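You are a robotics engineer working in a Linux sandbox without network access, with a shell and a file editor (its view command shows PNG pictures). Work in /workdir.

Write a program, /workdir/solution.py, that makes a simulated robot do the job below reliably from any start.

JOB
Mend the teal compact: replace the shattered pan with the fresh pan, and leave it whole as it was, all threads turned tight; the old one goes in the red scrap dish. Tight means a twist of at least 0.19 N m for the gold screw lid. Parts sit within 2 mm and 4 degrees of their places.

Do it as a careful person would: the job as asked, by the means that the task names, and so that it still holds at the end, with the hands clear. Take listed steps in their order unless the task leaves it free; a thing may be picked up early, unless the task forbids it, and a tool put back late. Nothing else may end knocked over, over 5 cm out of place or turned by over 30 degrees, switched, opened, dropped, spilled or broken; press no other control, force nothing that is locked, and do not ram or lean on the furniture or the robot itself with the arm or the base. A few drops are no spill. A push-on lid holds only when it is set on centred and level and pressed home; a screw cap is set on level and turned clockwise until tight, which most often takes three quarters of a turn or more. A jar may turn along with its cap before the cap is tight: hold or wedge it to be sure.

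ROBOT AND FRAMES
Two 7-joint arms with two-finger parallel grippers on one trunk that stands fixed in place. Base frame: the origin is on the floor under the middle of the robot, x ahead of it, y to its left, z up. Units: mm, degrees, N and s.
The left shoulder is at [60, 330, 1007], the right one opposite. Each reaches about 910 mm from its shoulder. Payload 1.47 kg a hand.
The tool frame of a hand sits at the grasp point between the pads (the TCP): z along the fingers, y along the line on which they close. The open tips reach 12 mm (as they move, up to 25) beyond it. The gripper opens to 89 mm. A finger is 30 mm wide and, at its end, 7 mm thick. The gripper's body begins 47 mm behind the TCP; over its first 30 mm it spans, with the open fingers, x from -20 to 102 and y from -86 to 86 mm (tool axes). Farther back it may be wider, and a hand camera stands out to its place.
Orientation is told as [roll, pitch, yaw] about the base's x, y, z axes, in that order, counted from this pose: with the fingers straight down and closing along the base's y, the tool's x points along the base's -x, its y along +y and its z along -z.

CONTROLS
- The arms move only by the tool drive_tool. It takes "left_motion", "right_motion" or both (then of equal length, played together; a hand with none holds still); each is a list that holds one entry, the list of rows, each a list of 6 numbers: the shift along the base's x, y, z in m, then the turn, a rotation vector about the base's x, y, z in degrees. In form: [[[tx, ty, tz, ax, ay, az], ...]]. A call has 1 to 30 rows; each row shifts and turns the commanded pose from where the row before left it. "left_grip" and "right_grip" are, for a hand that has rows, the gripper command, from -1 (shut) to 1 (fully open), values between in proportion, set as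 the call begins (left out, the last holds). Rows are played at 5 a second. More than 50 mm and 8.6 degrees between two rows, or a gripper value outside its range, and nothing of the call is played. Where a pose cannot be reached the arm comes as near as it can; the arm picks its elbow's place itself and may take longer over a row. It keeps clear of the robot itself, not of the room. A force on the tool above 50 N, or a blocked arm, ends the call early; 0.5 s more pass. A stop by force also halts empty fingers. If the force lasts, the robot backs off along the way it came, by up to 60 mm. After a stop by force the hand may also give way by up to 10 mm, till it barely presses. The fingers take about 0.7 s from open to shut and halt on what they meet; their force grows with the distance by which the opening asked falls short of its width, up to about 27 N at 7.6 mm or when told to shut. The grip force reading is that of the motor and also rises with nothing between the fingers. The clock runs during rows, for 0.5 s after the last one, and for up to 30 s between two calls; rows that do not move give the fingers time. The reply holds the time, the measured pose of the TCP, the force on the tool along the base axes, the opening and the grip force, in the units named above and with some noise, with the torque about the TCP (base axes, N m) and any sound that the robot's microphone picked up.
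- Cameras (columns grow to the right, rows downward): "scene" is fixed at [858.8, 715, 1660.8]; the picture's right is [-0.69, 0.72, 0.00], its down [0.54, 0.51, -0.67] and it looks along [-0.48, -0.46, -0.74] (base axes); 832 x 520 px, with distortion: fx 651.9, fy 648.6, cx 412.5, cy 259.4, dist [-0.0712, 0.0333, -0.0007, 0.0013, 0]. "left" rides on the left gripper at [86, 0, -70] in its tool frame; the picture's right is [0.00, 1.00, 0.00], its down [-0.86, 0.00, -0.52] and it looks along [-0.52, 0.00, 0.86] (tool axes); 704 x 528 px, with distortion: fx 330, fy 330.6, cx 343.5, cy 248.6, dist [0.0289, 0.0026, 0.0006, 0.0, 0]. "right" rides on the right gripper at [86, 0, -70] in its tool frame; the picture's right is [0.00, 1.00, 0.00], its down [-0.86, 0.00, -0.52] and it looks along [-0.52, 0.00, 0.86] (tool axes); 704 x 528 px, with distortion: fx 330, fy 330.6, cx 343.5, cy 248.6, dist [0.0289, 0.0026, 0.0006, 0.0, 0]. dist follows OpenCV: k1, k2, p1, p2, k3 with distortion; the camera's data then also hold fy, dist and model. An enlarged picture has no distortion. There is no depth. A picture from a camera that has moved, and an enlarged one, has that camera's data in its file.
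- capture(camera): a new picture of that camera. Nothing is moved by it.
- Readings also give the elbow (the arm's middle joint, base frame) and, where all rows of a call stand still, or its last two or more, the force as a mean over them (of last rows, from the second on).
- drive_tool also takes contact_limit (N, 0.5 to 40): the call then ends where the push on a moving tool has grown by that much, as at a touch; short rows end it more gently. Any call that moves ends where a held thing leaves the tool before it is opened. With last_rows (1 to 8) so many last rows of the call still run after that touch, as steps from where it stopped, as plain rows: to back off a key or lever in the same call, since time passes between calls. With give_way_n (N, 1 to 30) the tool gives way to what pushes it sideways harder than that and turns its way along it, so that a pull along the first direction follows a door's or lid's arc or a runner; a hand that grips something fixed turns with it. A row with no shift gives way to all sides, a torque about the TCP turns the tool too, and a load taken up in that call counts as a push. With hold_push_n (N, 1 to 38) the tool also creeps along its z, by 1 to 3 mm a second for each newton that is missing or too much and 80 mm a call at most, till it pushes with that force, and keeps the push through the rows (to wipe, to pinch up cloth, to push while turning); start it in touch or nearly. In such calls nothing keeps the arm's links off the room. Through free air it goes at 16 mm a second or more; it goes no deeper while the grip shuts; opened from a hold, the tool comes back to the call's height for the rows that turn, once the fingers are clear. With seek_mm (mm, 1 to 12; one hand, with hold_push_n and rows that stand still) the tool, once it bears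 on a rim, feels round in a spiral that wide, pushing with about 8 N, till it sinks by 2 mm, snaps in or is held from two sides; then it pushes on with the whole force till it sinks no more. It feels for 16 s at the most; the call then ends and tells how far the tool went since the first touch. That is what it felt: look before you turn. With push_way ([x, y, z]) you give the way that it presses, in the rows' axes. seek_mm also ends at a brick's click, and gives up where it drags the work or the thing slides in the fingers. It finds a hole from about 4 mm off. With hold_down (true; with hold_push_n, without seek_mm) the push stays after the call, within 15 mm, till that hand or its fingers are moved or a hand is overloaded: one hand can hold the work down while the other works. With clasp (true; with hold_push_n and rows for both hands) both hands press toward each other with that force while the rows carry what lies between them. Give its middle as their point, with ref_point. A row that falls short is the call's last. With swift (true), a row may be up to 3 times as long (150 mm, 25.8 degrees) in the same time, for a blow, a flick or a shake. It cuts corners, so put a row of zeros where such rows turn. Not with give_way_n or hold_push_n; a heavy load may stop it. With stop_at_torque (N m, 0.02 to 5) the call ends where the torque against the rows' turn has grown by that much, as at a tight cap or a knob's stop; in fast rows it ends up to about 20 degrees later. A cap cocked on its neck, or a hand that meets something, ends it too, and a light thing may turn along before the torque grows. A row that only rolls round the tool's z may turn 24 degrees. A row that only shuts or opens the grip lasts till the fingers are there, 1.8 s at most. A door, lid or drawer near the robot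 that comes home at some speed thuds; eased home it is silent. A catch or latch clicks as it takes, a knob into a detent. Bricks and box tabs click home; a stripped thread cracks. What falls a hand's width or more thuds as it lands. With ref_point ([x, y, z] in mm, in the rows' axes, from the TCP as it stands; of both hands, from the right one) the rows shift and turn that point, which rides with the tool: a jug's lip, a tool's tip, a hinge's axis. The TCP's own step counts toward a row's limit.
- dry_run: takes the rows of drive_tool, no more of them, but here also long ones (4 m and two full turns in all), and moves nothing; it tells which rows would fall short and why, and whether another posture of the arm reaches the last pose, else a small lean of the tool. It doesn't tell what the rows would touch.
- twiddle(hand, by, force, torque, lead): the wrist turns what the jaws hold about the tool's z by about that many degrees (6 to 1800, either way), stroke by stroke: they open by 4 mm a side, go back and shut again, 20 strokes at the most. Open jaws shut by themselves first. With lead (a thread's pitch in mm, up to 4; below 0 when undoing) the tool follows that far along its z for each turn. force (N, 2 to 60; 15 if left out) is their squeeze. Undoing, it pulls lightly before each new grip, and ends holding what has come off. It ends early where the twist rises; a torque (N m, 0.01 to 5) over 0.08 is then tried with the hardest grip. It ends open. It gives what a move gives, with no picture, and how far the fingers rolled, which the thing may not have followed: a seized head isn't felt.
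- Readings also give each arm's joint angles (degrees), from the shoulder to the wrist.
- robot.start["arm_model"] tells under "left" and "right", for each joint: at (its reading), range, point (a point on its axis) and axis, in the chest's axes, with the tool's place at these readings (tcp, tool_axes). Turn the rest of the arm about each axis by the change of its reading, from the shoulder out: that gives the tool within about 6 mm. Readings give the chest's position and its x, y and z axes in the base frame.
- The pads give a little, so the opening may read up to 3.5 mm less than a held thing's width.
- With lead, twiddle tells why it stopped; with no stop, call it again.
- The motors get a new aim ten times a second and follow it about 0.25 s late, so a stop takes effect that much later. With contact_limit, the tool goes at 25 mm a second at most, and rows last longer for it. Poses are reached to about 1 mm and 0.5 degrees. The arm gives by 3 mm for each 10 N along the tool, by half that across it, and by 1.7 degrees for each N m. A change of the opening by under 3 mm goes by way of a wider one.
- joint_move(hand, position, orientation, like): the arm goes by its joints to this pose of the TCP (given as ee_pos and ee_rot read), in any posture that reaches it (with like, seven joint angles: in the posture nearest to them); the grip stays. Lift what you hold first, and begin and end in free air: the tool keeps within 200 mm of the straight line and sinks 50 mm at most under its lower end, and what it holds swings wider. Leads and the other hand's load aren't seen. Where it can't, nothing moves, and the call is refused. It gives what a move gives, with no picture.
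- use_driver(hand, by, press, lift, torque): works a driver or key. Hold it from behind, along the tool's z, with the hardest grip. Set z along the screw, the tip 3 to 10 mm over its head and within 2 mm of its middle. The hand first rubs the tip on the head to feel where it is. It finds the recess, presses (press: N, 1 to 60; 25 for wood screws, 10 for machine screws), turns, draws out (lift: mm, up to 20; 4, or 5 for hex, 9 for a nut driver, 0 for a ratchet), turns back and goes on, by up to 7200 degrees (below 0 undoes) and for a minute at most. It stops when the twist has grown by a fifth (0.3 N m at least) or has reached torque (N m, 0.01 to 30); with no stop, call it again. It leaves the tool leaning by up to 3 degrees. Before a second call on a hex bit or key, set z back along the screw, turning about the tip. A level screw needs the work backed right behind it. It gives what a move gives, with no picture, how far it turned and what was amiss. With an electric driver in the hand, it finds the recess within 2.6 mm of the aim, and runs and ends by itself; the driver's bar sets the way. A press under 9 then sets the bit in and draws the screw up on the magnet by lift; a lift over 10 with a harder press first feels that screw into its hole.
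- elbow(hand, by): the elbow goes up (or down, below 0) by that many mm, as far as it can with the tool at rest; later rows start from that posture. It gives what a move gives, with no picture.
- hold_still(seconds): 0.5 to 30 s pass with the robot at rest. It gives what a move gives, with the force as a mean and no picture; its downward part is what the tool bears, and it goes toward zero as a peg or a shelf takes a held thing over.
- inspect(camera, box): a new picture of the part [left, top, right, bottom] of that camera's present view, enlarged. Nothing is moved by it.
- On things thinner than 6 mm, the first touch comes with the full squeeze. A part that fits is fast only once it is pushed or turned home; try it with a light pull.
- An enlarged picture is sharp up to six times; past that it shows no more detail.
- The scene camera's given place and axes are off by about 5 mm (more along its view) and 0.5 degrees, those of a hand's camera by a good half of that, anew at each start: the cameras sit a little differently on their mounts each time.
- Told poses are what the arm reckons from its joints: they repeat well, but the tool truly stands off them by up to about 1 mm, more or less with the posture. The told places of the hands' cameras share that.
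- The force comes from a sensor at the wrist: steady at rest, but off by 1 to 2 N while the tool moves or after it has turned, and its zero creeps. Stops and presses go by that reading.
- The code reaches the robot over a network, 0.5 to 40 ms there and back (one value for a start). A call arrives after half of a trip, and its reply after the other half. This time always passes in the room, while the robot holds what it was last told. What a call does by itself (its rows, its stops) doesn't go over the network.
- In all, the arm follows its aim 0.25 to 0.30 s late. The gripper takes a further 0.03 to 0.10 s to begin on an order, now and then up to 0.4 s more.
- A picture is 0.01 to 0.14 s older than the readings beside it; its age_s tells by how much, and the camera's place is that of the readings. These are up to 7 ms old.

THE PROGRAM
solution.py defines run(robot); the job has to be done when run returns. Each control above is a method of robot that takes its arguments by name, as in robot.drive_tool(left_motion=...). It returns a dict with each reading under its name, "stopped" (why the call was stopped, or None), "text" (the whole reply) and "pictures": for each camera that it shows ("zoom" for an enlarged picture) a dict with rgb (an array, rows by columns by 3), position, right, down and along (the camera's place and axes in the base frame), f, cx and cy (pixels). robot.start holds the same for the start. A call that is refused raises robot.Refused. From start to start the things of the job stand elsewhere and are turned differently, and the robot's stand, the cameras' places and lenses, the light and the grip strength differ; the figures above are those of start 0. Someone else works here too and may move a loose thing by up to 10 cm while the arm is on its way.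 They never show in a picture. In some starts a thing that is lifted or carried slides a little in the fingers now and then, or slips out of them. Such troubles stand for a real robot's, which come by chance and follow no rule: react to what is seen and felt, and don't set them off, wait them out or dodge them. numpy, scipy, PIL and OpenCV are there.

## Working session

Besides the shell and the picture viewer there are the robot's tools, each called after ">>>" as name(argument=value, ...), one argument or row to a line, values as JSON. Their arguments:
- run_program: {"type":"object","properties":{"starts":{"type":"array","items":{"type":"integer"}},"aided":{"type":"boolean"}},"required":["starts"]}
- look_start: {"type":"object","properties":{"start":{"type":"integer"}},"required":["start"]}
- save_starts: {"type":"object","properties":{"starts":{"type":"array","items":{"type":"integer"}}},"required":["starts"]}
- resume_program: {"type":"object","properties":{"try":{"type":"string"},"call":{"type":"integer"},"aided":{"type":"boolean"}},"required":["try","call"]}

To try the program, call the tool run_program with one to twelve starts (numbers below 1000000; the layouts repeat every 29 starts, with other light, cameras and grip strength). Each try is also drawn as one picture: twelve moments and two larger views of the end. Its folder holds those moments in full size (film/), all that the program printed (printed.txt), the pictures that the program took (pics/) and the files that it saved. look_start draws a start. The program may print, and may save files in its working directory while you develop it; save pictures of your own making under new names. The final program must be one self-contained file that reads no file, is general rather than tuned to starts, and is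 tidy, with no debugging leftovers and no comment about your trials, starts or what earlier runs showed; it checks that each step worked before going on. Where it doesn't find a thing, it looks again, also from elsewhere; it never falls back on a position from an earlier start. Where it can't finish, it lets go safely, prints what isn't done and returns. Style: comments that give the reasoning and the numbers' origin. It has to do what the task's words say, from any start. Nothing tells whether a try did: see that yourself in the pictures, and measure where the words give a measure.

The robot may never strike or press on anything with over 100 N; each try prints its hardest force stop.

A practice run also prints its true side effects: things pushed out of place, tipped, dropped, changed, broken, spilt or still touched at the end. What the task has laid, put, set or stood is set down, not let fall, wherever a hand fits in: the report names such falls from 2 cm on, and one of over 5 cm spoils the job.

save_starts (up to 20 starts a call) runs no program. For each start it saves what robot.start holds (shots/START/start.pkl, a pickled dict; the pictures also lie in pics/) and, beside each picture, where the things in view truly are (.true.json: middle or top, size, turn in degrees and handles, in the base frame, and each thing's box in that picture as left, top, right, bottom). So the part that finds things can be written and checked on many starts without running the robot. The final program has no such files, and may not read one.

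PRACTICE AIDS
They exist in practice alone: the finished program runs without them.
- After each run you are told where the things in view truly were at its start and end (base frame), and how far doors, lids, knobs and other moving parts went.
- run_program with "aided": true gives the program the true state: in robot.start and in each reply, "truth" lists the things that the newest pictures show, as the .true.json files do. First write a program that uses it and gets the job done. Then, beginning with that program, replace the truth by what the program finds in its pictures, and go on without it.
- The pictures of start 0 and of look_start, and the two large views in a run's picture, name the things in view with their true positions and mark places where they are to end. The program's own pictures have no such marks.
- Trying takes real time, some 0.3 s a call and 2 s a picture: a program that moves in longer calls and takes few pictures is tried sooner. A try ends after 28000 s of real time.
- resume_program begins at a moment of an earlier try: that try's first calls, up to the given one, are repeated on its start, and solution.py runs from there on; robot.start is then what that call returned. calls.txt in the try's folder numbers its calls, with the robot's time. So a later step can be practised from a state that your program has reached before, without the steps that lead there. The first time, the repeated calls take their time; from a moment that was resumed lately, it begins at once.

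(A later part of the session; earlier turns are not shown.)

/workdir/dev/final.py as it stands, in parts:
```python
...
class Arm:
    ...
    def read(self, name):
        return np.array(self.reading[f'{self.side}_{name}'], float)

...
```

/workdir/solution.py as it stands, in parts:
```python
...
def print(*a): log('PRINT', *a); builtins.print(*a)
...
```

```bash
cd /workdir; ls; ls dev; wc dev/final.py; sed -n 1,330p dev/final.py
```

```text
dev
pics
runs
shots
solution.py
start0
aided1.py
aided2.py
build.sh
data.py
dist.py
ed.py
ev.py
f_drop.py
f_misc.py
final.py
final_v1.py
final_v2.py
harness.py
lib0.py
mont.py
show.py
sumlog.sh
t1.py
t10.py
t11.py
t12.py
t13.py
t2.py
t3.py
t4.py
t5.py
t6.py
t7.py
t8.py
t9.py
vis.py
x_acc.py
 1032  6190 49572 dev/final.py
"""Mend the teal compact.

The gold lid is unscrewed and laid on the work board, the shattered pan is set into the red dish,
the fresh pan into the compact, and the lid is screwed down again.

Lid, pans and the compact's collar are round and of known size, so one enlarged picture from a
hand camera gives a part's place and tilt. Every part is looked at just before it is gripped, in
the fingers just before it is set down, and once more afterwards. A step that did not work is
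begun again from what is then seen. Units: mm, degrees, N and N m, in the base frame.
"""
import itertools
import math
import operator
from collections import namedtuple
from contextlib import suppress

import cv2
import numpy as np
from scipy.signal import fftconvolve
from scipy.spatial.transform import Rotation

UP = np.array([0.0, 0.0, 1.0])
# Axes of a part that has fallen and lies askew on something: every 12 degrees, up to 36.
ASKEW = [Rotation.from_euler('yz', [12 * ring, 60 * k / ring], degrees=True).apply(UP)
         for ring in (1, 2, 3) for k in range(6 * ring)]

# The parts' sizes. level: height of the top over the board when the part is in the compact.
# bite: how far below the top the fingertips hold it; in the compact they then stay clear of what
# is underneath. outline: the circles that show as edges, each as radius, depth below the top, half
# angle of the arc (on the camera's side) that the part does not hide itself, and a sign that tells
# the two edges of a pan's thin silver rim apart: outward, 1 leads onto the silver and -1 off it.
Part = namedtuple('Part', 'name width height level bite outline')
PAN_OUTLINE = ((21.3, 0, 180, 1), (22, 0, 180, -1), (22, 10, 60, 0))
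LID_OUTLINE = ((22, 0, 180, 0), (27.5, 0, 180, 0), (28.5, 1, 120, 0), (28.5, 14, 60, 0))
LID = Part('gold lid', 57, 14, 25, 10.5, LID_OUTLINE)
OLD = Part('shattered pan', 44, 10, 21, 5.5, PAN_OUTLINE)
FRESH = Part('fresh pan', 44, 10, 21, 5.5, PAN_OUTLINE)
COLLAR = Part('empty compact', 52, 3, 14, 0, ((23.2, 0, 180, 0), (26, 0, 180, 0)))
STACK = (LID, OLD, FRESH, COLLAR)    # what can be uppermost in the compact
BODY, COMPACT_RADIUS = 11, 43        # the teal body: its height, and out to the corners of its 64 mm square
DISH_SIDE, DISH_FLOOR, DISH_RIM = 105, 4, 16
PITCH = 2.5                          # of the lid's thread, which is one turn long
TIGHT = 0.27                         # the 0.19 asked for plus a margin; twice this would shift the board

HOVER = 42           # TCP over a part's top when it is looked at: the fingers then hide none of it
CARRY = 26           # underside of a carried part over the board: 5 more than the level of a seated pan
SPARE = 14           # opening beyond a part's width; more would only bring the fingers near other things
ROLLS = (55, 305)    # what the wrist can do (see Arm), less 5 degrees at either end
TRIES = 8

Pose = namedtuple('Pose', 'top axis')
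score_of = operator.itemgetter(0)


class Mishap(Exception):
    """A move did not end as planned; the step can be begun again."""


class Stuck(Exception):
    """The job cannot go on."""


def unit(vectors):
    return vectors / np.linalg.norm(vectors, axis=-1, keepdims=True)


def apart(a, b):
    """Distance as seen from above."""
    return np.linalg.norm(np.asarray(a)[..., :2] - np.asarray(b)[..., :2], axis=-1)


def at_height(point, z):
    return np.array([point[0], point[1], z], float)


def tilt(pose):
    return math.degrees(math.acos(min(pose.axis[2], 1.0)))


def underside(part, pose):
    """The middle of a part's bottom, lowered to the height of its lowest point."""
    return pose.top - part.height * pose.axis - part.width / 2 * math.sin(math.radians(tilt(pose))) * UP


def tip_reach(gap):
    """How far the fingertips stand beyond the TCP: they swing forward as they close."""
    return np.interp(gap, [0, 36, 45, 58, 67, 76, 89], [24.3, 24.3, 23.6, 21.2, 19.4, 17.0, 12.2])


# ---------------------------------------------------------------------------------------- seeing

class View:
    """A picture with its camera; shift corrects the camera's told place."""

    def __init__(self, picture, shift=0.0):
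        self.rgb = cv2.GaussianBlur(picture['rgb'].astype(np.float32), (0, 0), 0.8)
        self.eye = np.array(picture['position']) + shift
        self.axes = np.array([picture['right'], picture['down'], picture['along']])
        self.focal = np.array([picture['f'], picture.get('fy', picture['f'])])
        self.middle = np.array([picture['cx'], picture['cy']])
        self.dist = picture.get('dist', np.zeros(5))

    def pixel(self, points):
        seen = (points - self.eye) @ self.axes.T
        x, y = np.clip(np.moveaxis(seen[..., :2] / np.maximum(seen[..., 2:], 1), -1, 0), -2, 2)
        k1, k2, p1, p2, k3 = self.dist
        r2 = x * x + y * y
        radial = 1 + r2 * (k1 + r2 * (k2 + r2 * k3))
        u = x * radial + 2 * p1 * x * y + p2 * (r2 + 2 * x * x)
        v = y * radial + 2 * p2 * x * y + p1 * (r2 + 2 * y * y)
        return np.stack([u, v], -1) * self.focal + self.middle

    def scale(self, point):
        """Pixels per mm at a point."""
        return self.focal[0] / max((point - self.eye) @ self.axes[2], 1)

    def sample(self, pixels):
        """Colours at a grid of pixels; not a number outside the picture."""
        return cv2.remap(self.rgb, pixels.astype(np.float32), None, cv2.INTER_LINEAR,
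                         borderValue=(np.nan,) * 3)

    def flat(self, centre, half, cell, axis=UP):
        """A square about centre and across axis: its grid of points, and their colours."""
        steps = np.arange(-half, half + 1, cell)
        along_x = unit(np.cross([0, 1, 0], axis))
        grid = centre + steps[:, None, None] * along_x + steps[:, None] * np.cross(axis, along_x)
        return grid, self.sample(self.pixel(grid))

    def circle(self, pose, radius, depth=0, span=180):
        """Points every 3 degrees on a circle about a part's axis, and the tangents there."""
        near = unit(np.cross(pose.axis, np.cross(self.eye - pose.top, pose.axis)))
        angles = np.radians(np.arange(1.5 - span, span, 3))[:, None]
        outward = np.cos(angles) * near + np.sin(angles) * np.cross(pose.axis, near)
        return pose.top - depth * pose.axis + radius * outward, np.cross(pose.axis, outward)

    def band(self, pose, radii, depth=0, span=180):
        """Colours on such circles, a row for each radius."""
        return self.sample(self.pixel(np.stack([self.circle(pose, r, depth, span)[0] for r in radii])))


def hsv(rgb):
    hue, saturation, value = np.moveaxis(cv2.cvtColor(rgb, cv2.COLOR_RGB2HSV), -1, 0)
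    return (hue + 30) % 360 - 30, saturation, value


# The colour classes are wide, so that a colour cast does not matter; shape tells the rest.
def red(rgb, least=0.2):
    """Where it mirrors a lamp the dish is pale; a search asks for more saturation, to rule out wood."""
    hue, saturation, value = hsv(rgb)
    return (hue > -15) & (hue < 11) & (saturation > least) & (value > 45)


def warm(rgb):
    """Powder or gold; where gold mirrors a lamp it is white."""
    hue, saturation, value = hsv(rgb)
    return (hue > 15) & (hue < 70) & (saturation > 0.2) | (value > 225)


def teal(rgb):
    hue, saturation, _ = hsv(rgb)
    return (hue > 145) & (hue < 202) & (saturation > 0.14)


def round_places(view, part, around, spread, slack, axes=(UP,)):
    """Likely places of a part within spread of around and slack of its height, each as a list of poses.

    The picture is laid flat at several heights, across each of the axes, and matched with the
    part's top circles. Edge directions are doubled and edge strengths levelled, so that contrast
    and its sign drop out. A match counts in full only where the part has powder's or gold's colour.
    """
    rim = 31
    x, y = np.mgrid[-rim:rim + 1, -rim:rim + 1]
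    radius = np.hypot(x, y)
    ring = sum(np.exp(-0.5 * (radius - r) ** 2) for r, depth, *_ in part.outline if depth == 0)
    template = ring / ring.sum() * np.exp(-2j * np.arctan2(y, x))
    face = radius < 19 if part in (OLD, FRESH) else abs(radius - 24.6) < 1
    peaks = []
    for axis, rise in itertools.product(axes, np.linspace(-slack, slack, 7)):
        grid, rgb = view.flat(around + rise * UP, spread + rim, 1, axis)
        along_x, along_y = np.gradient(np.sqrt(rgb), axis=(0, 1))
        edges = np.nan_to_num(((along_x + 1j * along_y) ** 2).sum(2))
        score = fftconvolve(edges / (np.abs(edges) + 0.1), template, 'valid').real
        score *= np.clip(fftconvolve(warm(rgb), face / face.sum(), 'valid') / 0.8, 0.3, 1)
        best = (score == cv2.dilate(score, np.ones((15, 15)))) & (score > 0.2)
        peaks += [(s, Pose(top, axis)) for s, top in zip(score[best], grid[rim:-rim, rim:-rim][best])]
    places = []
    # Of two like matches the one nearer to the expected place comes first.
    for _, pose in sorted(peaks, key=lambda peak: apart(peak[1].top, around) / 500 - peak[0])[:200]:
        sight = unit(pose.top - view.eye)
        same = [poses for poses in places if np.linalg.norm(np.cross(poses[0].top - view.eye, sight)) < 15]
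        if same:
            same[0].append(pose)
        else:
            places.append([pose])
    return places[:3]


def fit_outline(view, part, pose, windows):
    """Draws the part's outline onto the picture's edges, sought within ever narrower windows (mm).

    Returns the share of the outline that lies on an edge, and the pose.
    """
    signs = np.concatenate([np.full(2 * span // 3, sign) for *_, span, sign in part.outline])
    for window in windows:
        points, tangents = map(np.vstack, zip(*(view.circle(pose, *edge[:3]) for edge in part.outline)))
        pixels, scale = view.pixel(points), view.scale(pose.top)
        normals = unit(view.pixel(points + tangents) - pixels + 1e-9)[:, ::-1] * [-1, 1]
        sigma = np.clip(window * scale, 0.8, 40)
        steps = np.arange(-int(2.5 * sigma) - 3, int(2.5 * sigma) + 4)
        strips = np.sqrt(view.sample(pixels[:, None] + steps[:, None] * normals[:, None]))
        change = np.nan_to_num(np.diff(strips, axis=1))
        slope = np.linalg.norm(change, axis=2)
        # From powder onto the silver rim the picture turns brighter or, in shadow, less yellow.
        onto_silver = np.where((change[..., 2] > 0) | (change[..., 2] - change[..., 1] > 0.1 * slope), 1, -1)
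        before, here, after = slope[:, :-2], slope[:, 1:-1], slope[:, 2:]
        is_edge = (here > before) & (here >= after) & (onto_silver[:, 1:-1] * signs[:, None] >= 0)
        # A parabola through three slopes places an edge between pixels; slopes under 0.25 are grain.
        offsets = steps[1:-2] + 0.5 + 0.5 * (after - before) / np.where(is_edge, 2 * here - before - after, 1)
        weights = is_edge * here ** 2 / (here ** 2 + 0.25 ** 2) * np.exp(-0.5 * (offsets / sigma) ** 2)
        chosen = np.arange(len(points)), weights.argmax(1)
        offset, weight = offsets[chosen], weights[chosen]
        # One damped least squares step in three shifts and two tilts (as mm at a 25 mm radius).
        moves = [*np.eye(3), *(np.cross(axis, points - pose.top) / 25 for axis in np.eye(3)[:2])]
        effect = np.stack([((view.pixel(points + m) - pixels) * normals).sum(1) for m in moves], 1)
        step = np.linalg.solve(effect.T * weight @ effect + 0.05 * scale ** 2 * np.eye(5),
                               effect.T @ (weight * offset))
        pose = Pose(pose.top + step[:3], Rotation.from_rotvec([*step[3:] / 25, 0]).apply(pose.axis))
    return weight.mean(), pose


def looks_like(view, part, pose):
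    inside, ring = view.band(pose, range(6, 19)), view.band(pose, [24, 25])
    if part is LID:
        return warm(ring).mean() > 0.8
    if part is COLLAR:
        return warm(ring).mean() > 0.7 > warm(inside).mean()
    # Going round, a fresh pan's ridges keep their brightness (2 % from step to step); cracks do not (15 %).
    light = inside.sum(2)
    cracked = np.abs(light - np.roll(light, 2, axis=1)).mean() > 0.065 * light.mean()
    return warm(inside).mean() > 0.7 and cracked == (part is OLD)


def best_fit(view, part, guesses):
    """A fit can settle on neighbouring edges at a wrong distance, so it is begun from several guesses,
    and again from nearer and farther."""
    windows = (3, 2, 1.5, 1, 0.7, 0.5, 0.35, 0.25, 0.2, 0.2)
    fits = [fit_outline(view, part, guess, windows[skip:]) for guess in guesses[:7] for skip in (0, 2)]
    _, rough = max(fits, key=score_of)
    fits += [fit_outline(view, part, Pose(rough.top + k * (rough.top - view.eye), rough.axis), windows[2:])
             for k in (-0.06, -0.03, 0.03, 0.06)]
    return max(fits, key=score_of)


def measure(view, part, guesses):
    """The pose of a part in an enlarged picture, or None if what is there is something else.

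    Over half of the outline has to lie on edges, which a single circle of some other thing cannot
    give. With less than 0.7 the part may be lying askew, so tilted poses are tried as well.
    """
    fits = [best_fit(view, part, guesses)]
    if fits[0][0] < 0.7:
        places = round_places(view, part, guesses[0].top, 15, 12, ASKEW)
        fits += [best_fit(view, part, askew) for askew in places[:1]]
    share, pose = max(fits, key=score_of)
    return pose if share > 0.52 and tilt(pose) < 45 and looks_like(view, part, pose) else None


def dish_from_afar(views):
    """Where two of the views agree on a red patch of the dish's size, at any table's height."""
    cell = 7
    side = DISH_SIDE // cell
    best, place = 0.3, None
    for z in range(500, 1000, 5):
        matches = []
        for view in views:
            grid, rgb = view.flat(np.array([650, 0, z]), 600, cell)
            inside, all_round = (cv2.boxFilter(red(rgb, 0.38).astype(np.float32), -1, (n, n), normalize=False)
                                 for n in (side, side + 8))
            matches.append(np.maximum(inside - (all_round - inside), 0) / side ** 2)
        second, first = np.sort(matches, axis=0)[-2:]
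        agreed = np.sqrt(first * second)
        if agreed.max() > best:
            best, place = agreed.max(), grid.reshape(-1, 3)[agreed.argmax()]
    return place


def dish_from_above(view, around):
    """The dish's middle, if all four sides are in view. At half its height, its walls shift it least."""
    grid, rgb = view.flat(around, 250, 2)
    patches, _ = cv2.findContours(red(rgb, 0.38).astype(np.uint8), cv2.RETR_EXTERNAL, cv2.CHAIN_APPROX_NONE)
    for patch in sorted(patches, key=cv2.contourArea, reverse=True):
        (column, row), sides, _ = cv2.minAreaRect(patch)
        if all(abs(2 * side - DISH_SIDE) < 14 for side in sides):
            return grid[round(row), round(column)]
    return None


def free_spots(view, compact):
    """Places with a lid's radius and 6 mm more of bare board all round.

    Bare board has the tint that prevails beside the compact, and is neither dark like a finger nor
    white like the compact's frame.
    """
    grid, rgb = view.flat(compact, 200, 2)
    board = np.nanmedian(rgb[np.abs(apart(grid, compact) - 70) < 10], axis=0)
    light = rgb.sum(2) / board.sum()
    tint = rgb / (rgb.sum(2, keepdims=True) + 1) - board / board.sum()
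    bare = (np.abs(tint).max(2) < 0.025) & (light > 0.55) & (light < 1.35)
    bare = np.pad(cv2.medianBlur(bare.astype(np.uint8), 3), 1)
    room = 2 * cv2.distanceTransform(bare, cv2.DIST_L2, 5)[1:-1, 1:-1]
    return grid[room > LID.width / 2 + 6]


# ---------------------------------------------------------------------------------------- moving

class Arm:
    """One arm. It is sent to a place, a yaw and a lean, which tips the fingers away from the robot.

    Roll is the yaw counted from the arm's heading. The wrist's range covers rolls from 50 to 310;
    at 180 the hand camera is on the far side.
    """

    def __init__(self, robot, side):
        self.robot, self.side = robot, side
        self.shoulder = np.add(robot.start['chest position'], robot.start['arm_model'][side]['point'][0])
        self.home = self.shoulder + [400, 0, 30]       # high, and out of the other arm's way
        self.reading = robot.start
        self.lean = 0
        self.mount = np.zeros(3)                       # correction of the camera's place, tool axes
        self.calibrated = False
```

```bash
cd /workdir; sed -n 330,700p dev/final.py
```

```text
        self.calibrated = False
        self.held = None                               # the part in the fingers ...
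        self.hold = None                               # ... and its pose in the tool's frame
        self.close_up = None                           # the last enlarged picture

    def read(self, name):
        return np.array(self.reading[f'{self.side}_{name}'], float)

    @property
    def place(self):
        return self.read('ee_pos')

    @property
    def yaw(self):
        """Without a jump anywhere in the wrist's range."""
        return self.yaw_at(self.place, (self.read('ee_rot')[2] - self.yaw_at(self.place, 0)) % 360)

    @property
    def posture(self):
        """Place and the robot's three angles, as six numbers."""
        return np.r_[self.place, self.read('ee_rot')[:2], self.yaw]

    @property
    def gap(self):
        return float(self.read('finger_gap'))

    @staticmethod
    def tool(yaw, lean):
        """The tool's axes; the robot counts its angles from fingers down with x pointing back."""
        return Rotation.from_euler('xyz', [0, 180 + lean, yaw], degrees=True)

    @property
    def axes(self):
        return Rotation.from_euler('xyz', self.read('ee_rot'), degrees=True) * self.tool(0, 0)

    @property
    def load(self):
        """The pose of the held part."""
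        return Pose(self.place + self.axes.apply(self.hold.top), self.axes.apply(self.hold.axis))

    @load.setter
    def load(self, pose):
        self.hold = Pose(*self.axes.inv().apply([pose.top - self.place, pose.axis]))

    def yaw_at(self, place, roll):
        return math.degrees(math.atan2(place[1] - self.shoulder[1], place[0] - self.shoulder[0])) + roll

    def lean_for(self, place):
        """The least lean at which the TCP gets to a place (or to each of many).

        By the arm model the wrist lies 247 mm behind the TCP and 76 mm to its side, and goes up to
        about 650 mm from the shoulder; 641 keeps the elbow a little bent.
        """
        lean = np.radians(np.arange(46))
        out = apart(place, self.shoulder)[..., None] - 247 * np.sin(lean) - 76 * np.cos(lean)
        up = np.asarray(place)[..., 2:] - self.shoulder[2] + 247 * np.cos(lean) - 76 * np.sin(lean)
        reached = np.hypot(out, up) < 641
        return np.where(reached.any(-1), reached.argmax(-1), 90)

    def within_reach(self, place, lean):
        """The place, drawn toward the shoulder as far as that lean needs."""
        while self.lean_for(place) > lean and apart(place, self.shoulder) > 400:
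            place = place + 2 * unit(at_height(self.shoulder - place, 0))
        return place

    def drive(self, rows, gap=None, **limits):
        grip = {} if gap is None else {f'{self.side}_grip': float(np.clip(gap / 44.5 - 1, -1, 1))}
        self.reading = self.robot.drive_tool(**{f'{self.side}_motion': [rows.tolist()]}, **grip, **limits)
        return self.reading['stopped']

    def follow(self, postures, gap=None, **limits):
        """Goes through postures, of which the first is the present one. Tells whether a limit ended it."""
        turns = Rotation.from_euler('xyz', postures[:, 3:], degrees=True)
        rows = np.c_[np.diff(postures[:, :3], axis=0) / 1000,
                     (turns[1:] * turns[:-1].inv()).as_rotvec(degrees=True)]
        for first in range(0, len(rows), 30):
            stopped = self.drive(rows[first:first + 30], gap, **limits)
            if stopped:
                break
        if self.held and self.gap < self.held.width - 8:
            lost, self.held = self.held, None
            raise Mishap(f'the {lost.name} left the fingers')
        if stopped and not limits:
            raise Mishap(f'the {self.side} arm was stopped ({stopped})')
        return bool(stopped)

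    def shift(self, by, step, **options):
        """Changes the posture evenly, by step mm and 8 degrees a row at most."""
        count = math.ceil(max(np.linalg.norm(by[:3]) / step, np.linalg.norm(by[3:]) / 8, 1))
        return self.follow(self.posture + np.linspace(0, by, count + 1), **options)

    def move(self, place, yaw=None, lean=None, step=30, **options):
        """A straight move. It counts from the measured posture, so that errors do not add up."""
        self.lean = self.lean if lean is None else lean
        goal = np.r_[place, 0, self.lean, self.yaw if yaw is None else yaw]
        touched = self.shift(goal - self.posture, step, **options)
        if not touched and np.linalg.norm(self.place - place) > 8:
            raise Mishap(f'the {self.side} arm fell short')
        return touched

    def rise(self, by, step=30, **limits):
        return self.shift(np.r_[by * UP, 0, 0, 0], step, **limits)

    def come_down(self, place):
        """Goes down onto a place and tells whether a touch came first.

        Friction in the joints leaves a move up to 1 mm off; the last 5 mm make good the first part's error.
        """
        return any(self.move(place + over * UP, step=3, contact_limit=3) for over in (5, 0))

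    def feel_down(self, z):
        """Goes straight down to z or to a touch; at 1 mm a row the arm's lag adds only about 4 N.

        The moving sensor is off by up to 2 N, so a touch counts only when it comes twice at one height.
        """
        first = math.inf
        while self.rise(z - self.place[2], step=1, contact_limit=2):
            if first - self.place[2] < 1.5:
                return True
            first = self.place[2]
        return False

    def turn(self, by, rate, about=None, thread=0.0, **limits):
        """Turns about an upright axis, rate degrees a row, rising along a thread of that pitch."""
        angles = np.linspace(0, by, math.ceil(abs(by) / rate) + 1)[:, None]
        lever = np.zeros(3) if about is None else at_height(self.place - about, 0)
        shifts = Rotation.from_rotvec(angles * UP, degrees=True).apply(lever) - lever + angles / 360 * thread * UP
        return self.follow(self.posture + np.c_[shifts, angles * UP], **limits)

    def set_gap(self, gap):
        """A row that stands still lasts till the fingers are there."""
        self.drive(np.zeros((1, 6)), gap)

    def grip(self, part, pose):
        self.set_gap(0)
        # The pads give by up to 3.5 mm.
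        gap = self.gap
        if not -4 < gap - part.width < 2.5:
            self.set_gap(max(gap + 4, part.width + SPARE))
            raise Mishap(f'the fingers did not close on the {part.name} (opening {gap:.0f} mm)')
        self.held, self.load = part, pose

    def release(self):
        self.held = None
        self.set_gap(self.gap + SPARE)

    def unfold(self):
        """From any posture to home, elbow up and wrist in mid range. Tells whether that was possible."""
        try:
            self.reading = self.robot.joint_move(hand=self.side, position=self.home.tolist(),
                                                 orientation=[0, 0, 180], like=[0, 0, 0, 100, 0, 80, 0])
        except self.robot.Refused:
            return False
        self.lean = 0
        return not self.reading['stopped']

    def withdraw(self):
        if np.linalg.norm(self.place - self.home) > 6:
            self.move(self.within_reach(self.place + 50 * UP, self.lean))
            self.move(self.home, 180, 0, step=45)

    def picture(self):
        return View(self.robot.capture(camera=self.side)['pictures'][self.side], self.axes.apply(self.mount))

    def zoom(self, view, point):
        """An enlarged picture of the 120 mm about a point of the present view."""
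        size = np.array(view.rgb.shape[1::-1])
        half = size / 2 * np.clip(120 * view.scale(point) / size[0], 1 / 6, 1)
        middle = np.clip(view.pixel(point), half, size - half)
        reply = self.robot.inspect(camera=self.side, box=[int(v) for v in (*(middle - half), *(middle + half))])
        self.close_up = View(reply['pictures']['zoom'], self.axes.apply(self.mount))
        return self.close_up

    def look(self, part, around, spread=30, slack=12):
        """The part's pose, if it is in view within spread of around and within slack of that height."""
        view = self.picture()
        for guesses in round_places(view, part, around, spread, slack):
            pose = measure(self.zoom(view, guesses[0].top), part, guesses)
            if pose and abs(pose.top[2] - around[2]) < slack + 8:
                return pose
        return None


# ---------------------------------------------------------------------------------------- the job

class Job:
    def __init__(self, robot):
        self.robot = robot
        self.arms = [Arm(robot, 'left'), Arm(robot, 'right')]
        self.arm = None            # the arm at work; the other waits at home
        self.board = None          # height of the board's top
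        self.compact = None        # middle of the compact, at that height
        self.dish = None           # middle of the dish
        self.stand = None          # top of the little stand on which the fresh pan waits
        self.spots = None          # free places on the board
        self.seen = {}             # where each part was last seen or set down
        self.failed_grips = 0      # in a row
        self.steps = [
            ('take off the gold lid', LID, self.lay_lid_aside, self.lid_is_aside),
            ('put the shattered pan in the red dish', OLD, self.scrap_old_pan, self.is_in_dish),
            ('set the fresh pan into the compact', FRESH, self.seat_fresh_pan, self.pan_is_seated),
            ('screw the gold lid on tight', LID, self.close_compact, self.lid_is_home),
        ]
        self.to_do = [step[0] for step in self.steps]
        self.twist = TIGHT         # with which the lid was last tightened; 0 once it is loosened

    # ---- finding things

    def in_compact(self, part):
        return self.compact + part.level * UP

    def least_lean(self, arm, places):
        return max(int(arm.lean_for(place + HOVER * UP)) for place in places)

    def best_arm(self, places, keep=0.5):
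        """The arm that reaches the places most upright; the one at work may lean keep degrees more."""
        return min(self.arms, key=lambda arm: (self.least_lean(arm, places) - keep * (arm is self.arm),
                                               apart(arm.shoulder, places[0])))

    def use(self, arm):
        if self.arm not in (None, arm):
            self.arm.withdraw()
        self.arm = arm

    def overlook(self, point):
        """Brings a camera 300 mm over a point; with a lean of 12 the fingers are out of its way."""
        self.use(self.best_arm([point], keep=15))
        self.arm.move(self.arm.within_reach(point + [-70, 0, 215], 12), 180, 12, step=45, gap=89)

    def search(self, name, around, find):
        """Looks from above, then from other places, till find returns something."""
        for shift in ([0, 0, 0], [0, 110, 0], [0, -110, 0], [-100, 0, 0], [70, 0, 0], [0, 0, 80]):
            self.overlook(around + shift)
            found = find()
            if found is not None:
                return found
        raise Stuck(f'the {name} is not to be seen')

    def search_part(self, part, around):
        return self.search(part.name, around, lambda: self.arm.look(part, around, 220, 15))

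    def spot_compact(self, parts, spread, slack):
        """The compact is known by whichever of the parts is uppermost in it, with teal round about."""
        for part in parts:
            pose = self.arm.look(part, self.in_compact(part), spread, slack)
            if pose and teal(self.arm.close_up.band(pose, [30, 33, 36], part.level - BODY, 90)).mean() > 0.2:
                return part, pose
        return None

    def search_compact(self):
        _, pose = self.search('teal compact', self.compact, lambda: self.spot_compact(STACK, 220, 12))
        self.compact = at_height(pose.top, self.board)

    def search_dish(self):
        around = at_height(self.dish, self.board + DISH_RIM / 2)
        self.dish = self.search('red dish', around, lambda: dish_from_above(self.arm.picture(), around))

    def search_spots(self):
        def find():
            spots = free_spots(self.arm.picture(), self.compact)
            return spots if len(spots) else None
        self.spots = self.search('free part of the board', self.compact, find)

    def hover(self, top, yaw, lean, gap):
        """Brings the empty hand over a part; it comes from the side only when it is high enough."""
        arm = self.arm
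        place = top - HOVER * Arm.tool(yaw, lean).apply(UP)
        place = arm.within_reach(at_height(place, max(place[2], self.board + COLLAR.level + HOVER)), lean)
        if arm.place[2] < place[2] - 5:
            arm.rise(place[2] - arm.place[2])
        arm.move(place, yaw, lean, step=40, gap=gap)

    def locate(self, part, plan):
        """Gets the hand over a part and returns its pose. plan(pose) gives the arm, yaw and lean.

        A part that is not where it was is followed, and if need be searched for from above.
        """
        from_above = None
        for _ in range(TRIES):
            expected = self.seen[part]
            arm, yaw, lean = plan(expected)
            self.use(arm)
            if not arm.calibrated:
                self.calibrate()
            self.hover(expected.top, yaw, lean, part.width + SPARE)
            # Glare or a steep tilt can spoil the close view; one just taken from above is good to 1.5 mm.
            pose = arm.look(part, expected.top, 110) or from_above
            if pose is None:
                self.seen[part] = from_above = self.search_part(part, at_height(expected.top, self.board + 15))
                continue
            self.seen[part], from_above = pose, None
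            if np.linalg.norm(pose.top - expected.top) < 8 and abs(tilt(pose) - tilt(expected)) < 4:
                return pose
        raise Stuck(f'the {part.name} gives no steady place')

    def plan_look(self, pose):
        """For a look alone, the hand stays as it is if it can."""
        arm = self.best_arm([pose.top], keep=10)
        lean = min(self.least_lean(arm, [pose.top]), 30)
        near = arm is self.arm and apart(arm.place, pose.top) < 60 and arm.place[2] < self.board + 120
        if near and lean <= arm.lean and 45 < arm.yaw - arm.yaw_at(pose.top, 0) < 315:
            return arm, arm.yaw, arm.lean
        return arm, arm.yaw_at(pose.top, 180), lean

    def calibrate(self):
        """Finds the camera's true place on the hand by looking at the compact.

        An error of the mount turns with the hand while the compact stays put, so three rolls give
        both, and a check. An error along the tool does not show so; it follows from the known height.
        """
        arm = self.arm
        for _ in range(3):
            parts, terms, tops = STACK, [], []
            for roll in (270, 180, 90, 135, 225):      # the last two stand in for views spoilt by glare
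                self.hover(self.in_compact(LID), arm.yaw_at(self.compact, roll), 0, 89)
                found = self.spot_compact(parts, 40, 15)
                if not found:
                    continue
                parts = [found[0]]
                terms.append(np.c_[np.eye(2), arm.axes.as_matrix()[:2, :2]])
                tops.append(found[1].top)
                if len(tops) < 3:
                    continue
                places = np.array(tops)[:, :2].ravel()
                (x, y, *error), misfit, *_ = np.linalg.lstsq(np.vstack(terms), places, rcond=None)
                if misfit[0] < 1.5:                    # square mm; the arm itself is off by about 0.5 mm
                    arm.mount -= [*error, self.in_compact(parts[0])[2] - np.mean(tops, 0)[2]]
                    arm.calibrated = True
                    self.compact = np.array([x, y, self.board])
                    return
            self.search_compact()
        raise Stuck('the compact gives no steady place')

    def find_bench(self):
        """Unfolds the arms and finds the dish, whose red shows from afar; it stands on the board."""
        views = [View(picture) for picture in self.robot.start['pictures'].values()]
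        folded = [arm for arm in self.arms if not arm.unfold()]
        if not all([arm.unfold() for arm in folded]):          # the other arm may have been in the way
            raise Stuck('an arm cannot get to its working posture')
        for inward in (None, 35, 0, 65):
            if inward is not None:
                for arm in self.arms:
                    arm.move(arm.home, 180 - inward * np.sign(arm.shoulder[1]), 35)
                views = [View(self.robot.capture(camera=name)['pictures'][name])
                         for name in ('scene', 'left', 'right')]
                for arm in self.arms:
                    arm.move(arm.home, 180, 0)
            self.dish = dish_from_afar(views)
            if self.dish is not None:
                return
        raise Stuck('the red dish is not to be seen')

    def feel_height(self):
        """A touch on the lid gives the board's height, and with it the camera's height on the hand.

        Opened by 43 mm, the 7 mm fingertips come down on the metal ring and not on the window.
        """
        arm = self.arm
        expected = self.in_compact(LID) + tip_reach(43) * UP
        arm.set_gap(43)
        arm.move(expected + 16 * UP)
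        if not arm.feel_down(expected[2] - 15):
            raise Stuck('the lid is not felt where it is seen')
        error = arm.place[2] - expected[2]
        arm.mount[2] -= error
        self.board += error
        self.compact = at_height(self.compact, self.board)
        arm.rise(25)

    def survey(self):
        """Finds all that the job needs before anything is taken apart."""
```

```bash
cd /workdir; sed -n 700,1100p dev/final.py
```

```text
        """Finds all that the job needs before anything is taken apart."""
        self.find_bench()
        # So far the height is good to about 20 mm, and the compact is only known to be near the dish.
        self.compact = self.dish - DISH_RIM / 2 * UP
        _, lid = self.search('teal compact', self.compact, lambda: self.spot_compact([LID], 250, 30))
        self.compact = lid.top - LID.level * UP
        self.board = self.compact[2]
        self.use(self.best_arm([lid.top]))
        if self.least_lean(self.arm, [lid.top]):
            raise Stuck('the compact is too far off for an upright hand')
        self.calibrate()
        self.feel_height()
        self.seen = {part: Pose(self.in_compact(part), UP) for part in (LID, OLD)}
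        self.search_spots()
        self.seen[FRESH] = self.search_part(FRESH, self.compact + 15 * UP)
        self.stand = underside(FRESH, self.seen[FRESH])

    # ---- taking up and setting down

    def obstacles(self, part):
        """All else on the board, as upright cylinders: the middle of the top, and the radius."""
        things = [(self.in_compact(COLLAR), COMPACT_RADIUS), (self.stand, FRESH.width / 2),
                  (at_height(self.dish, self.board + DISH_RIM), DISH_SIDE / math.sqrt(2))]
        return things + [(pose.top, other.width / 2) for other, pose in self.seen.items() if other is not part]

    def grip_yaw(self, arm, part, pose, goal):
        """A yaw that keeps the open fingers off the neighbours and grips a tilted part where it is level.

        Within that, the camera leads the way to goal. After a grip that failed it veers, since
        something unseen may be in the way.
        """
        def cost(roll):
            camera_side, closing = Arm.tool(arm.yaw_at(pose.top, roll), 0).apply(np.eye(3)[:2])
            fingers = pose.top + np.outer([1, -1], closing) * (part.width + SPARE + 7) / 2
            crowding = sum(np.sum(np.maximum(radius + 25 - apart(fingers, top), 0) ** 2)
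                           for top, radius in self.obstacles(part) if top[2] > pose.top[2] - part.bite - 0.5)
            slant = math.degrees(abs(closing @ pose.axis)) if tilt(pose) > 3 else 0
            return crowding + 10 * slant ** 2 - 50 * camera_side @ unit(goal - pose.top)
        roll = min(range(75, 286, 15), key=cost) + (0, 20, -20, 45, -45)[self.failed_grips % 5]
        return arm.yaw_at(pose.top, np.clip(roll, *ROLLS))

    def close_in(self, part, pose):
        """From over the part down around it, and shuts the fingers."""
        arm = self.arm
        # A leaning fingertip's lower corner is deeper than its middle, by half its 30 mm width.
        tips = pose.top - part.bite * pose.axis + 15 * math.sin(math.radians(arm.lean)) * UP
        goal = tips - tip_reach(part.width) * arm.axes.apply(UP)
        arm.move(at_height(goal, arm.place[2]))
        self.failed_grips += 1                         # unless it gets to the end
        if arm.come_down(goal) and arm.place[2] > goal[2] + 1.5:
            raise Mishap(f'a finger met something beside the {part.name}')
        arm.grip(part, pose)
        self.failed_grips = 0

    def lift(self):
        """No higher than needed: a part that slips out then has little way to fall."""
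        arm = self.arm
        arm.rise(max(self.board + CARRY - underside(arm.held, arm.load)[2], 6), step=6)

    def pick_up(self, part, goal, most_lean):
        """Takes up a part. Tells whether this hand can bring it on to goal with at most that lean.

        The lean is the same at both ends, so that a part that lay level arrives level.
        """
        def plan(pose):
            places = [pose.top, goal]
            if self.least_lean(self.best_arm(places), places) > most_lean:
                places = [pose.top]
            arm = self.best_arm(places)
            lean = self.least_lean(arm, places)
            if lean > 30:
                raise Stuck(f'the {part.name} is out of reach')
            return arm, arm.yaw_at(np.mean(places, 0), 180) if lean else self.grip_yaw(arm, part, pose, goal), lean

        self.close_in(part, self.locate(part, plan))
        self.lift()
        return self.least_lean(self.arm, [goal]) <= self.arm.lean <= most_lean

    def stop_short_of(self, place):
        """Carries the part to where the camera sees place beside it."""
        arm = self.arm
        yaw = np.clip(arm.yaw, *(arm.yaw_at(place, roll) for roll in ROLLS))
        short = place - 60 * Arm.tool(yaw, 0).apply([1, 0, 0])
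        self.carry(arm.within_reach(at_height(short, arm.place[2]), arm.lean), yaw)

    def carry(self, place, yaw=None):
        arm, part = self.arm, self.arm.held
        try:
            arm.move(at_height(place, arm.place[2]), yaw)
        finally:
            self.seen[part] = Pose(at_height(arm.place, self.board + part.height), UP)

    def set_down(self, place, yaw=None, most_tilt=90):
        """Sets the held part's underside on place, by touch, and keeps hold of it."""
        arm, part = self.arm, self.arm.held
        self.carry(arm.place + place - arm.load.top, yaw)
        arm.load = arm.look(part, arm.load.top, 20) or arm.load        # it may have slid in the fingers
        if tilt(arm.load) > most_tilt:
            raise Mishap(f'the {part.name} is askew in the fingers')
        goal = arm.place + place - underside(part, arm.load)
        arm.come_down(goal + 4 * UP)
        touched = arm.feel_down(goal[2] - 5)
        self.seen[part] = Pose(place + part.height * UP, UP)
        # On the collar instead of in it, a pan stands 3 mm too high.
        if not touched or arm.place[2] > goal[2] + 2.2:
            if part is LID:
                self.let_go()                          # caught on the thread, it would take the compact along
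            raise Mishap(f'the {part.name} did not come to rest at the expected height')

    def let_go(self):
        self.arm.release()
        self.arm.rise(25)

    def lay_aside(self):
        """Lays the held part on the nearest free spot, if possible one that both arms reach upright."""
        arm, part = self.arm, self.arm.held
        for _ in range(TRIES):
            over = self.spots + (CARRY + HOVER) * UP
            # Beside the part, the opening fingers need 20 mm.
            crowding = sum(np.maximum(radius + part.width / 2 + 20 - apart(self.spots, top), 0)
                           for top, radius in self.obstacles(part))
            cost = (apart(self.spots, arm.place) + 10 * crowding + 20 * sum(a.lean_for(over) for a in self.arms)
                    + 1000 * (arm.lean_for(over) > arm.lean))
            spot = self.spots[cost.argmin()]
            self.stop_short_of(spot)
            rgb = arm.picture().band(Pose(spot, UP), range(4, 30, 2))
            if (red(rgb) | warm(rgb)).mean() < 0.05:           # nothing has been put there meanwhile
                self.set_down(spot)
                return self.let_go()
            self.spots = self.spots[apart(self.spots, spot) > 30]
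            if not len(self.spots):
                break
        raise Stuck(f'there is no free spot for the {part.name}')

    def sight_compact(self, part):
        """With a part in hand, measures the compact afresh: any touch can shift it or the board a little."""
        self.stop_short_of(self.compact)
        pose = self.arm.look(part, self.in_compact(part))
        if pose is None or abs(pose.top[2] - self.in_compact(part)[2]) > 3 or tilt(pose) > 4:
            self.lay_aside()
            self.search_compact()
            raise Mishap('the compact is not where it was')
        self.compact = at_height(pose.top, self.board)

    # ---- the thread

    def regrip(self, roll):
        """Opens, winds the wrist back to that roll and grips the lid again, centred on the thread."""
        arm = self.arm
        arm.release()
        place = self.in_compact(LID) + (tip_reach(LID.width) - LID.bite + 1) * UP
        arm.move(place)
        arm.turn(arm.yaw_at(self.compact, roll) - arm.yaw, 20)
        arm.move(place)
        arm.grip(LID, Pose(self.in_compact(LID) + UP, UP))

    def unscrew(self):
        """Turns the lid off its thread; the compact's frame keeps the compact from turning along."""
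        # A lid that has only dropped onto the thread jams when it is turned back: it has to run in first.
        run_in = 0 if self.twist else 60

        def plan(pose):
            arm = self.best_arm([pose.top])
            return arm, arm.yaw_at(pose.top, 70 + run_in), 0

        pose = self.locate(LID, plan)
        arm = self.arm
        self.compact = at_height(pose.top, self.board)
        self.close_in(LID, pose)
        self.twist = 0.0
        # Two strokes are 80 degrees more than the thread is long. Pressing by 1.2 mm (4 N) keeps the
        # loose compact down in its frame.
        for stroke in range(2):
            if stroke:
                self.regrip(70)
            arm.rise(-1.2)
            if run_in and not stroke:
                arm.turn(-run_in, 7, thread=PITCH, stop_at_torque=0.1)
            if arm.turn(arm.yaw_at(self.compact, 290) - arm.yaw, 12, thread=PITCH, stop_at_torque=2 * TIGHT):
                self.let_go()
                raise Mishap('the lid does not turn back')

    def compact_is_lifted(self):
        """A compact that hangs on the lid shows its teal body where the near side of the collar should be."""
        collar = Pose(self.in_compact(COLLAR), UP)
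        view = self.arm.zoom(self.arm.picture(), collar.top)
        return teal(view.band(collar, [24, 24.5, 25], span=30)).mean() > 0.5

    def screw_down(self):
        """Turns the lid, set on the collar, clockwise till it is tight; returns the twist reached.

        The twist grows by about 0.01 N m a degree at the end, so the strokes stop early, at 0.1, and
        the rest is done in small steps. Three turns are plenty wherever the thread starts.
        """
        arm = self.arm
        for stroke in range(5):
            if stroke:
                self.regrip(300)
            arm.rise(-1.5)                             # 5 N, or the thread would draw the compact up
            if arm.turn(-210, 7, self.compact, PITCH, stop_at_torque=0.1):
                arm.rise(-1)
                while arm.yaw > arm.yaw_at(self.compact, ROLLS[0]):
                    arm.turn(-2, 2, self.compact)
                    if arm.read('torque')[2] > TIGHT:
                        return arm.read('torque')[2]
        return 0.0

    # ---- the steps, each with its check

    def take_lid(self):
        """Gets the lid into a hand. Tells whether that hand can bring it to the compact upright and level."""
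        lid = self.seen[LID]
        # A lid that falls on the collar catches on the thread only where it lies centred and level.
        if self.twist or apart(lid.top, self.compact) < 2.5 and tilt(lid) < 2.5:
            self.unscrew()
            self.lift()
            fit = True
        else:
            fit = self.pick_up(LID, self.in_compact(LID), 0) and tilt(self.arm.load) < 3
        if apart(self.arm.place, self.compact) < 8 and self.compact_is_lifted():
            self.compact = at_height(self.arm.load.top, self.board)
            self.put_down_here()
            raise Mishap('the lid is still on its thread')
        return fit

    def lay_lid_aside(self):
        self.take_lid()
        self.lay_aside()

    def lid_is_aside(self, pose):
        return all(apart(pose.top, top) > radius + LID.width / 2 for top, radius in self.obstacles(LID))

    def scrap_old_pan(self):
        self.search_dish()
        floor = at_height(self.dish, self.board + DISH_FLOOR)
        if not self.pick_up(OLD, floor, 8):
            return self.lay_aside()
        self.stop_short_of(floor)
        if red(self.arm.picture().band(Pose(floor, UP), range(10, 40, 3))).mean() < 0.85:
            raise Mishap('the dish is not where it was')
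        self.set_down(floor)
        self.let_go()

    def is_in_dish(self, pose):
        """In the dish, the pan lies low and has red all round it: behind its top and before its foot."""
        view = self.arm.zoom(self.arm.picture(), pose.top)
        top, foot = (red(view.band(pose, [23, 24, 25], depth)) for depth in (0, OLD.height))
        return abs(pose.top[2] - self.board - DISH_FLOOR - OLD.height) < 3 and (top | foot).mean() > 0.8

    def seat_fresh_pan(self):
        seat = self.in_compact(FRESH) - FRESH.height * UP
        if not self.pick_up(FRESH, seat, 6) or tilt(self.arm.load) > 5:
            return self.lay_aside()
        self.sight_compact(COLLAR)
        self.set_down(at_height(self.compact, seat[2]), most_tilt=6)
        self.let_go()

    def pan_is_seated(self, pose):
        """With one side on the collar it would be 1.5 mm too high and tilted by 4 degrees."""
        return (abs(pose.top[2] - self.in_compact(FRESH)[2]) < 1.4 and tilt(pose) < 2.5
                and apart(pose.top, self.compact) < 4)

    def close_compact(self):
        if not self.take_lid():
            return self.lay_aside()
        self.sight_compact(FRESH)
        # Not yet threaded, the lid stands one pitch higher than when tight.
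        self.set_down(self.in_compact(LID) + (PITCH - LID.height) * UP, self.arm.yaw_at(self.compact, 300), 3)
        self.twist = self.screw_down()
        self.let_go()

    def lid_is_home(self, pose):
        """A cocked lid goes tight too, but stays high or askew."""
        return (self.twist > TIGHT and abs(pose.top[2] - self.in_compact(LID)[2]) < PITCH * 0.6
                and apart(pose.top, self.compact) < 4 and tilt(pose) < 2.5)

    def put_down_here(self):
        """The last resort for a part in hand: straight down to a touch, so that it does not fall."""
        with suppress(Mishap):
            self.arm.feel_down(self.board)
        self.let_go()

    def attempt(self, task, action):
        """Runs an action. After a mishap, a part that is still in hand goes to a free spot."""
        try:
            return action()
        except Mishap as mishap:
            print(f'While trying to {task}: {mishap}.')
        with suppress(Mishap):
            if self.arm.held:
                self.lift()
                self.lay_aside()
        if self.arm.held:
            self.put_down_here()
        return False

    def carry_out(self, task, part, act, worked):
        """Whatever the attempt felt like, a look decides whether it worked."""
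        for _ in range(TRIES):
            self.attempt(task, act)
            if self.attempt(task, lambda: worked(self.locate(part, self.plan_look))):
                return self.to_do.remove(task)
        raise Stuck(f'{TRIES} attempts to {task} failed')

    def do(self):
        self.survey()
        for step in self.steps:
            self.carry_out(*step)
        # The dish has been out of sight for a while, and someone else works here too.
        self.overlook(self.dish)
        pose = self.arm.look(OLD, self.seen[OLD].top, 110)
        if not (pose and self.is_in_dish(pose) or self.is_in_dish(self.locate(OLD, self.plan_look))):
            self.to_do.append(self.steps[1][0])
            self.carry_out(*self.steps[1])

    def stand_back(self):
        """Leaves nothing in the fingers and takes the hand away."""
        if self.arm:
            if self.arm.held:
                self.put_down_here()
            self.arm.withdraw()


def run(robot):
    job = Job(robot)
    try:
        job.do()
    except (Stuck, Mishap, robot.Refused) as trouble:
        print(f'Stopped: {trouble}. Not done: {"; ".join(job.to_do)}.')
    try:
        job.stand_back()
    except (Mishap, robot.Refused) as trouble:
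        print(f'Not done: taking the hand clear ({trouble}).')
```

```bash
cd /workdir; cp dev/final.py dev/final_v3.py; cp dev/final.py solution.py; python -c "import ast,sys; ast.parse(open('solution.py').read()); print('ok')"
```

```text
ok
```

>>> run_program(
  starts=[101],
  aided=false,
)

```text
start 101: the program ran to its end; ended at 179 s after 154 calls; force stops 0; side effects: none; picture: runs/028_start101/film.png
truly, at the start (base frame, mm): fresh pan middle [628.0, 65.0, 780.0], turned -90.0 degrees; gold screw lid middle [628.0, -50.0, 786.0], turned -90.0 degrees; shattered pan middle [628.0, -50.0, 784.0], turned -90.0 degrees; scrap dish top [616.0, -175.0, 772.0], turned -90.0 degrees; red scrap dish middle [616.0, -175.0, 776.0], turned -90.0 degrees; paper towel middle [823.0, -355.0, 761.0], its own corners [[802.0, -277.0, 764.0], [747.0, -383.0, 760.0], [845.0, -433.0, 760.0], [899.0, -326.0, 761.0]], 100% lying open; teal compact middle [628.0, -50.0, 775.0], turned -90.0 degrees; small work board middle [588.0, -50.0, 767.0], turned -90.0 degrees; sticky note middle [816.0, -166.0, 773.0], its own corners [[778.0, -131.0, 774.0], [781.0, -204.0, 772.0], [854.0, -201.0, 772.0], [851.0, -127.0, 774.0]], 100% lying open; pan tamper middle [850.0, -495.0, 789.0], turned -75.0 degrees; palette lid middle [841.0, -158.0, 770.0], turned to 180.0 degrees (shut 0.0, open 180.0); peach highlighter pan middle [792.0, -96.0, 771.0], turned -87.0 degrees; sticky note middle [868.0, -163.0, 773.0], its own corners [[829.0, -128.0, 774.0], [833.0, -202.0, 772.0], [907.0, -197.0, 772.0], [902.0, -124.0, 775.0]], 100% lying open; copper highlighter pan middle [823.0, -94.0, 771.0], turned -87.0 degrees; highlighter palette middle [838.0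, -93.0, 770.0], turned -87.0 degrees; bronze highlighter pan middle [853.0, -92.0, 771.0], turned -87.0 degrees
truly, at the end (base frame, mm): fresh pan middle [629.0, -50.0, 784.0], turned -91.0 degrees; gold screw lid middle [629.0, -50.0, 786.0], turned 143.0 degrees; shattered pan middle [619.0, -173.0, 777.0], turned -89.0 degrees; scrap dish top [616.0, -175.0, 772.0], turned -90.0 degrees; red scrap dish middle [616.0, -175.0, 776.0], turned -90.0 degrees; small work board middle [589.0, -50.0, 767.0], turned -90.0 degrees; teal compact middle [629.0, -50.0, 775.0], turned -91.0 degrees
truly, parts that move: palette lid turns from 0 (shut) to 180 (open) degrees: 180 at the start, 180 to 180 on the way, 180 at the end
```

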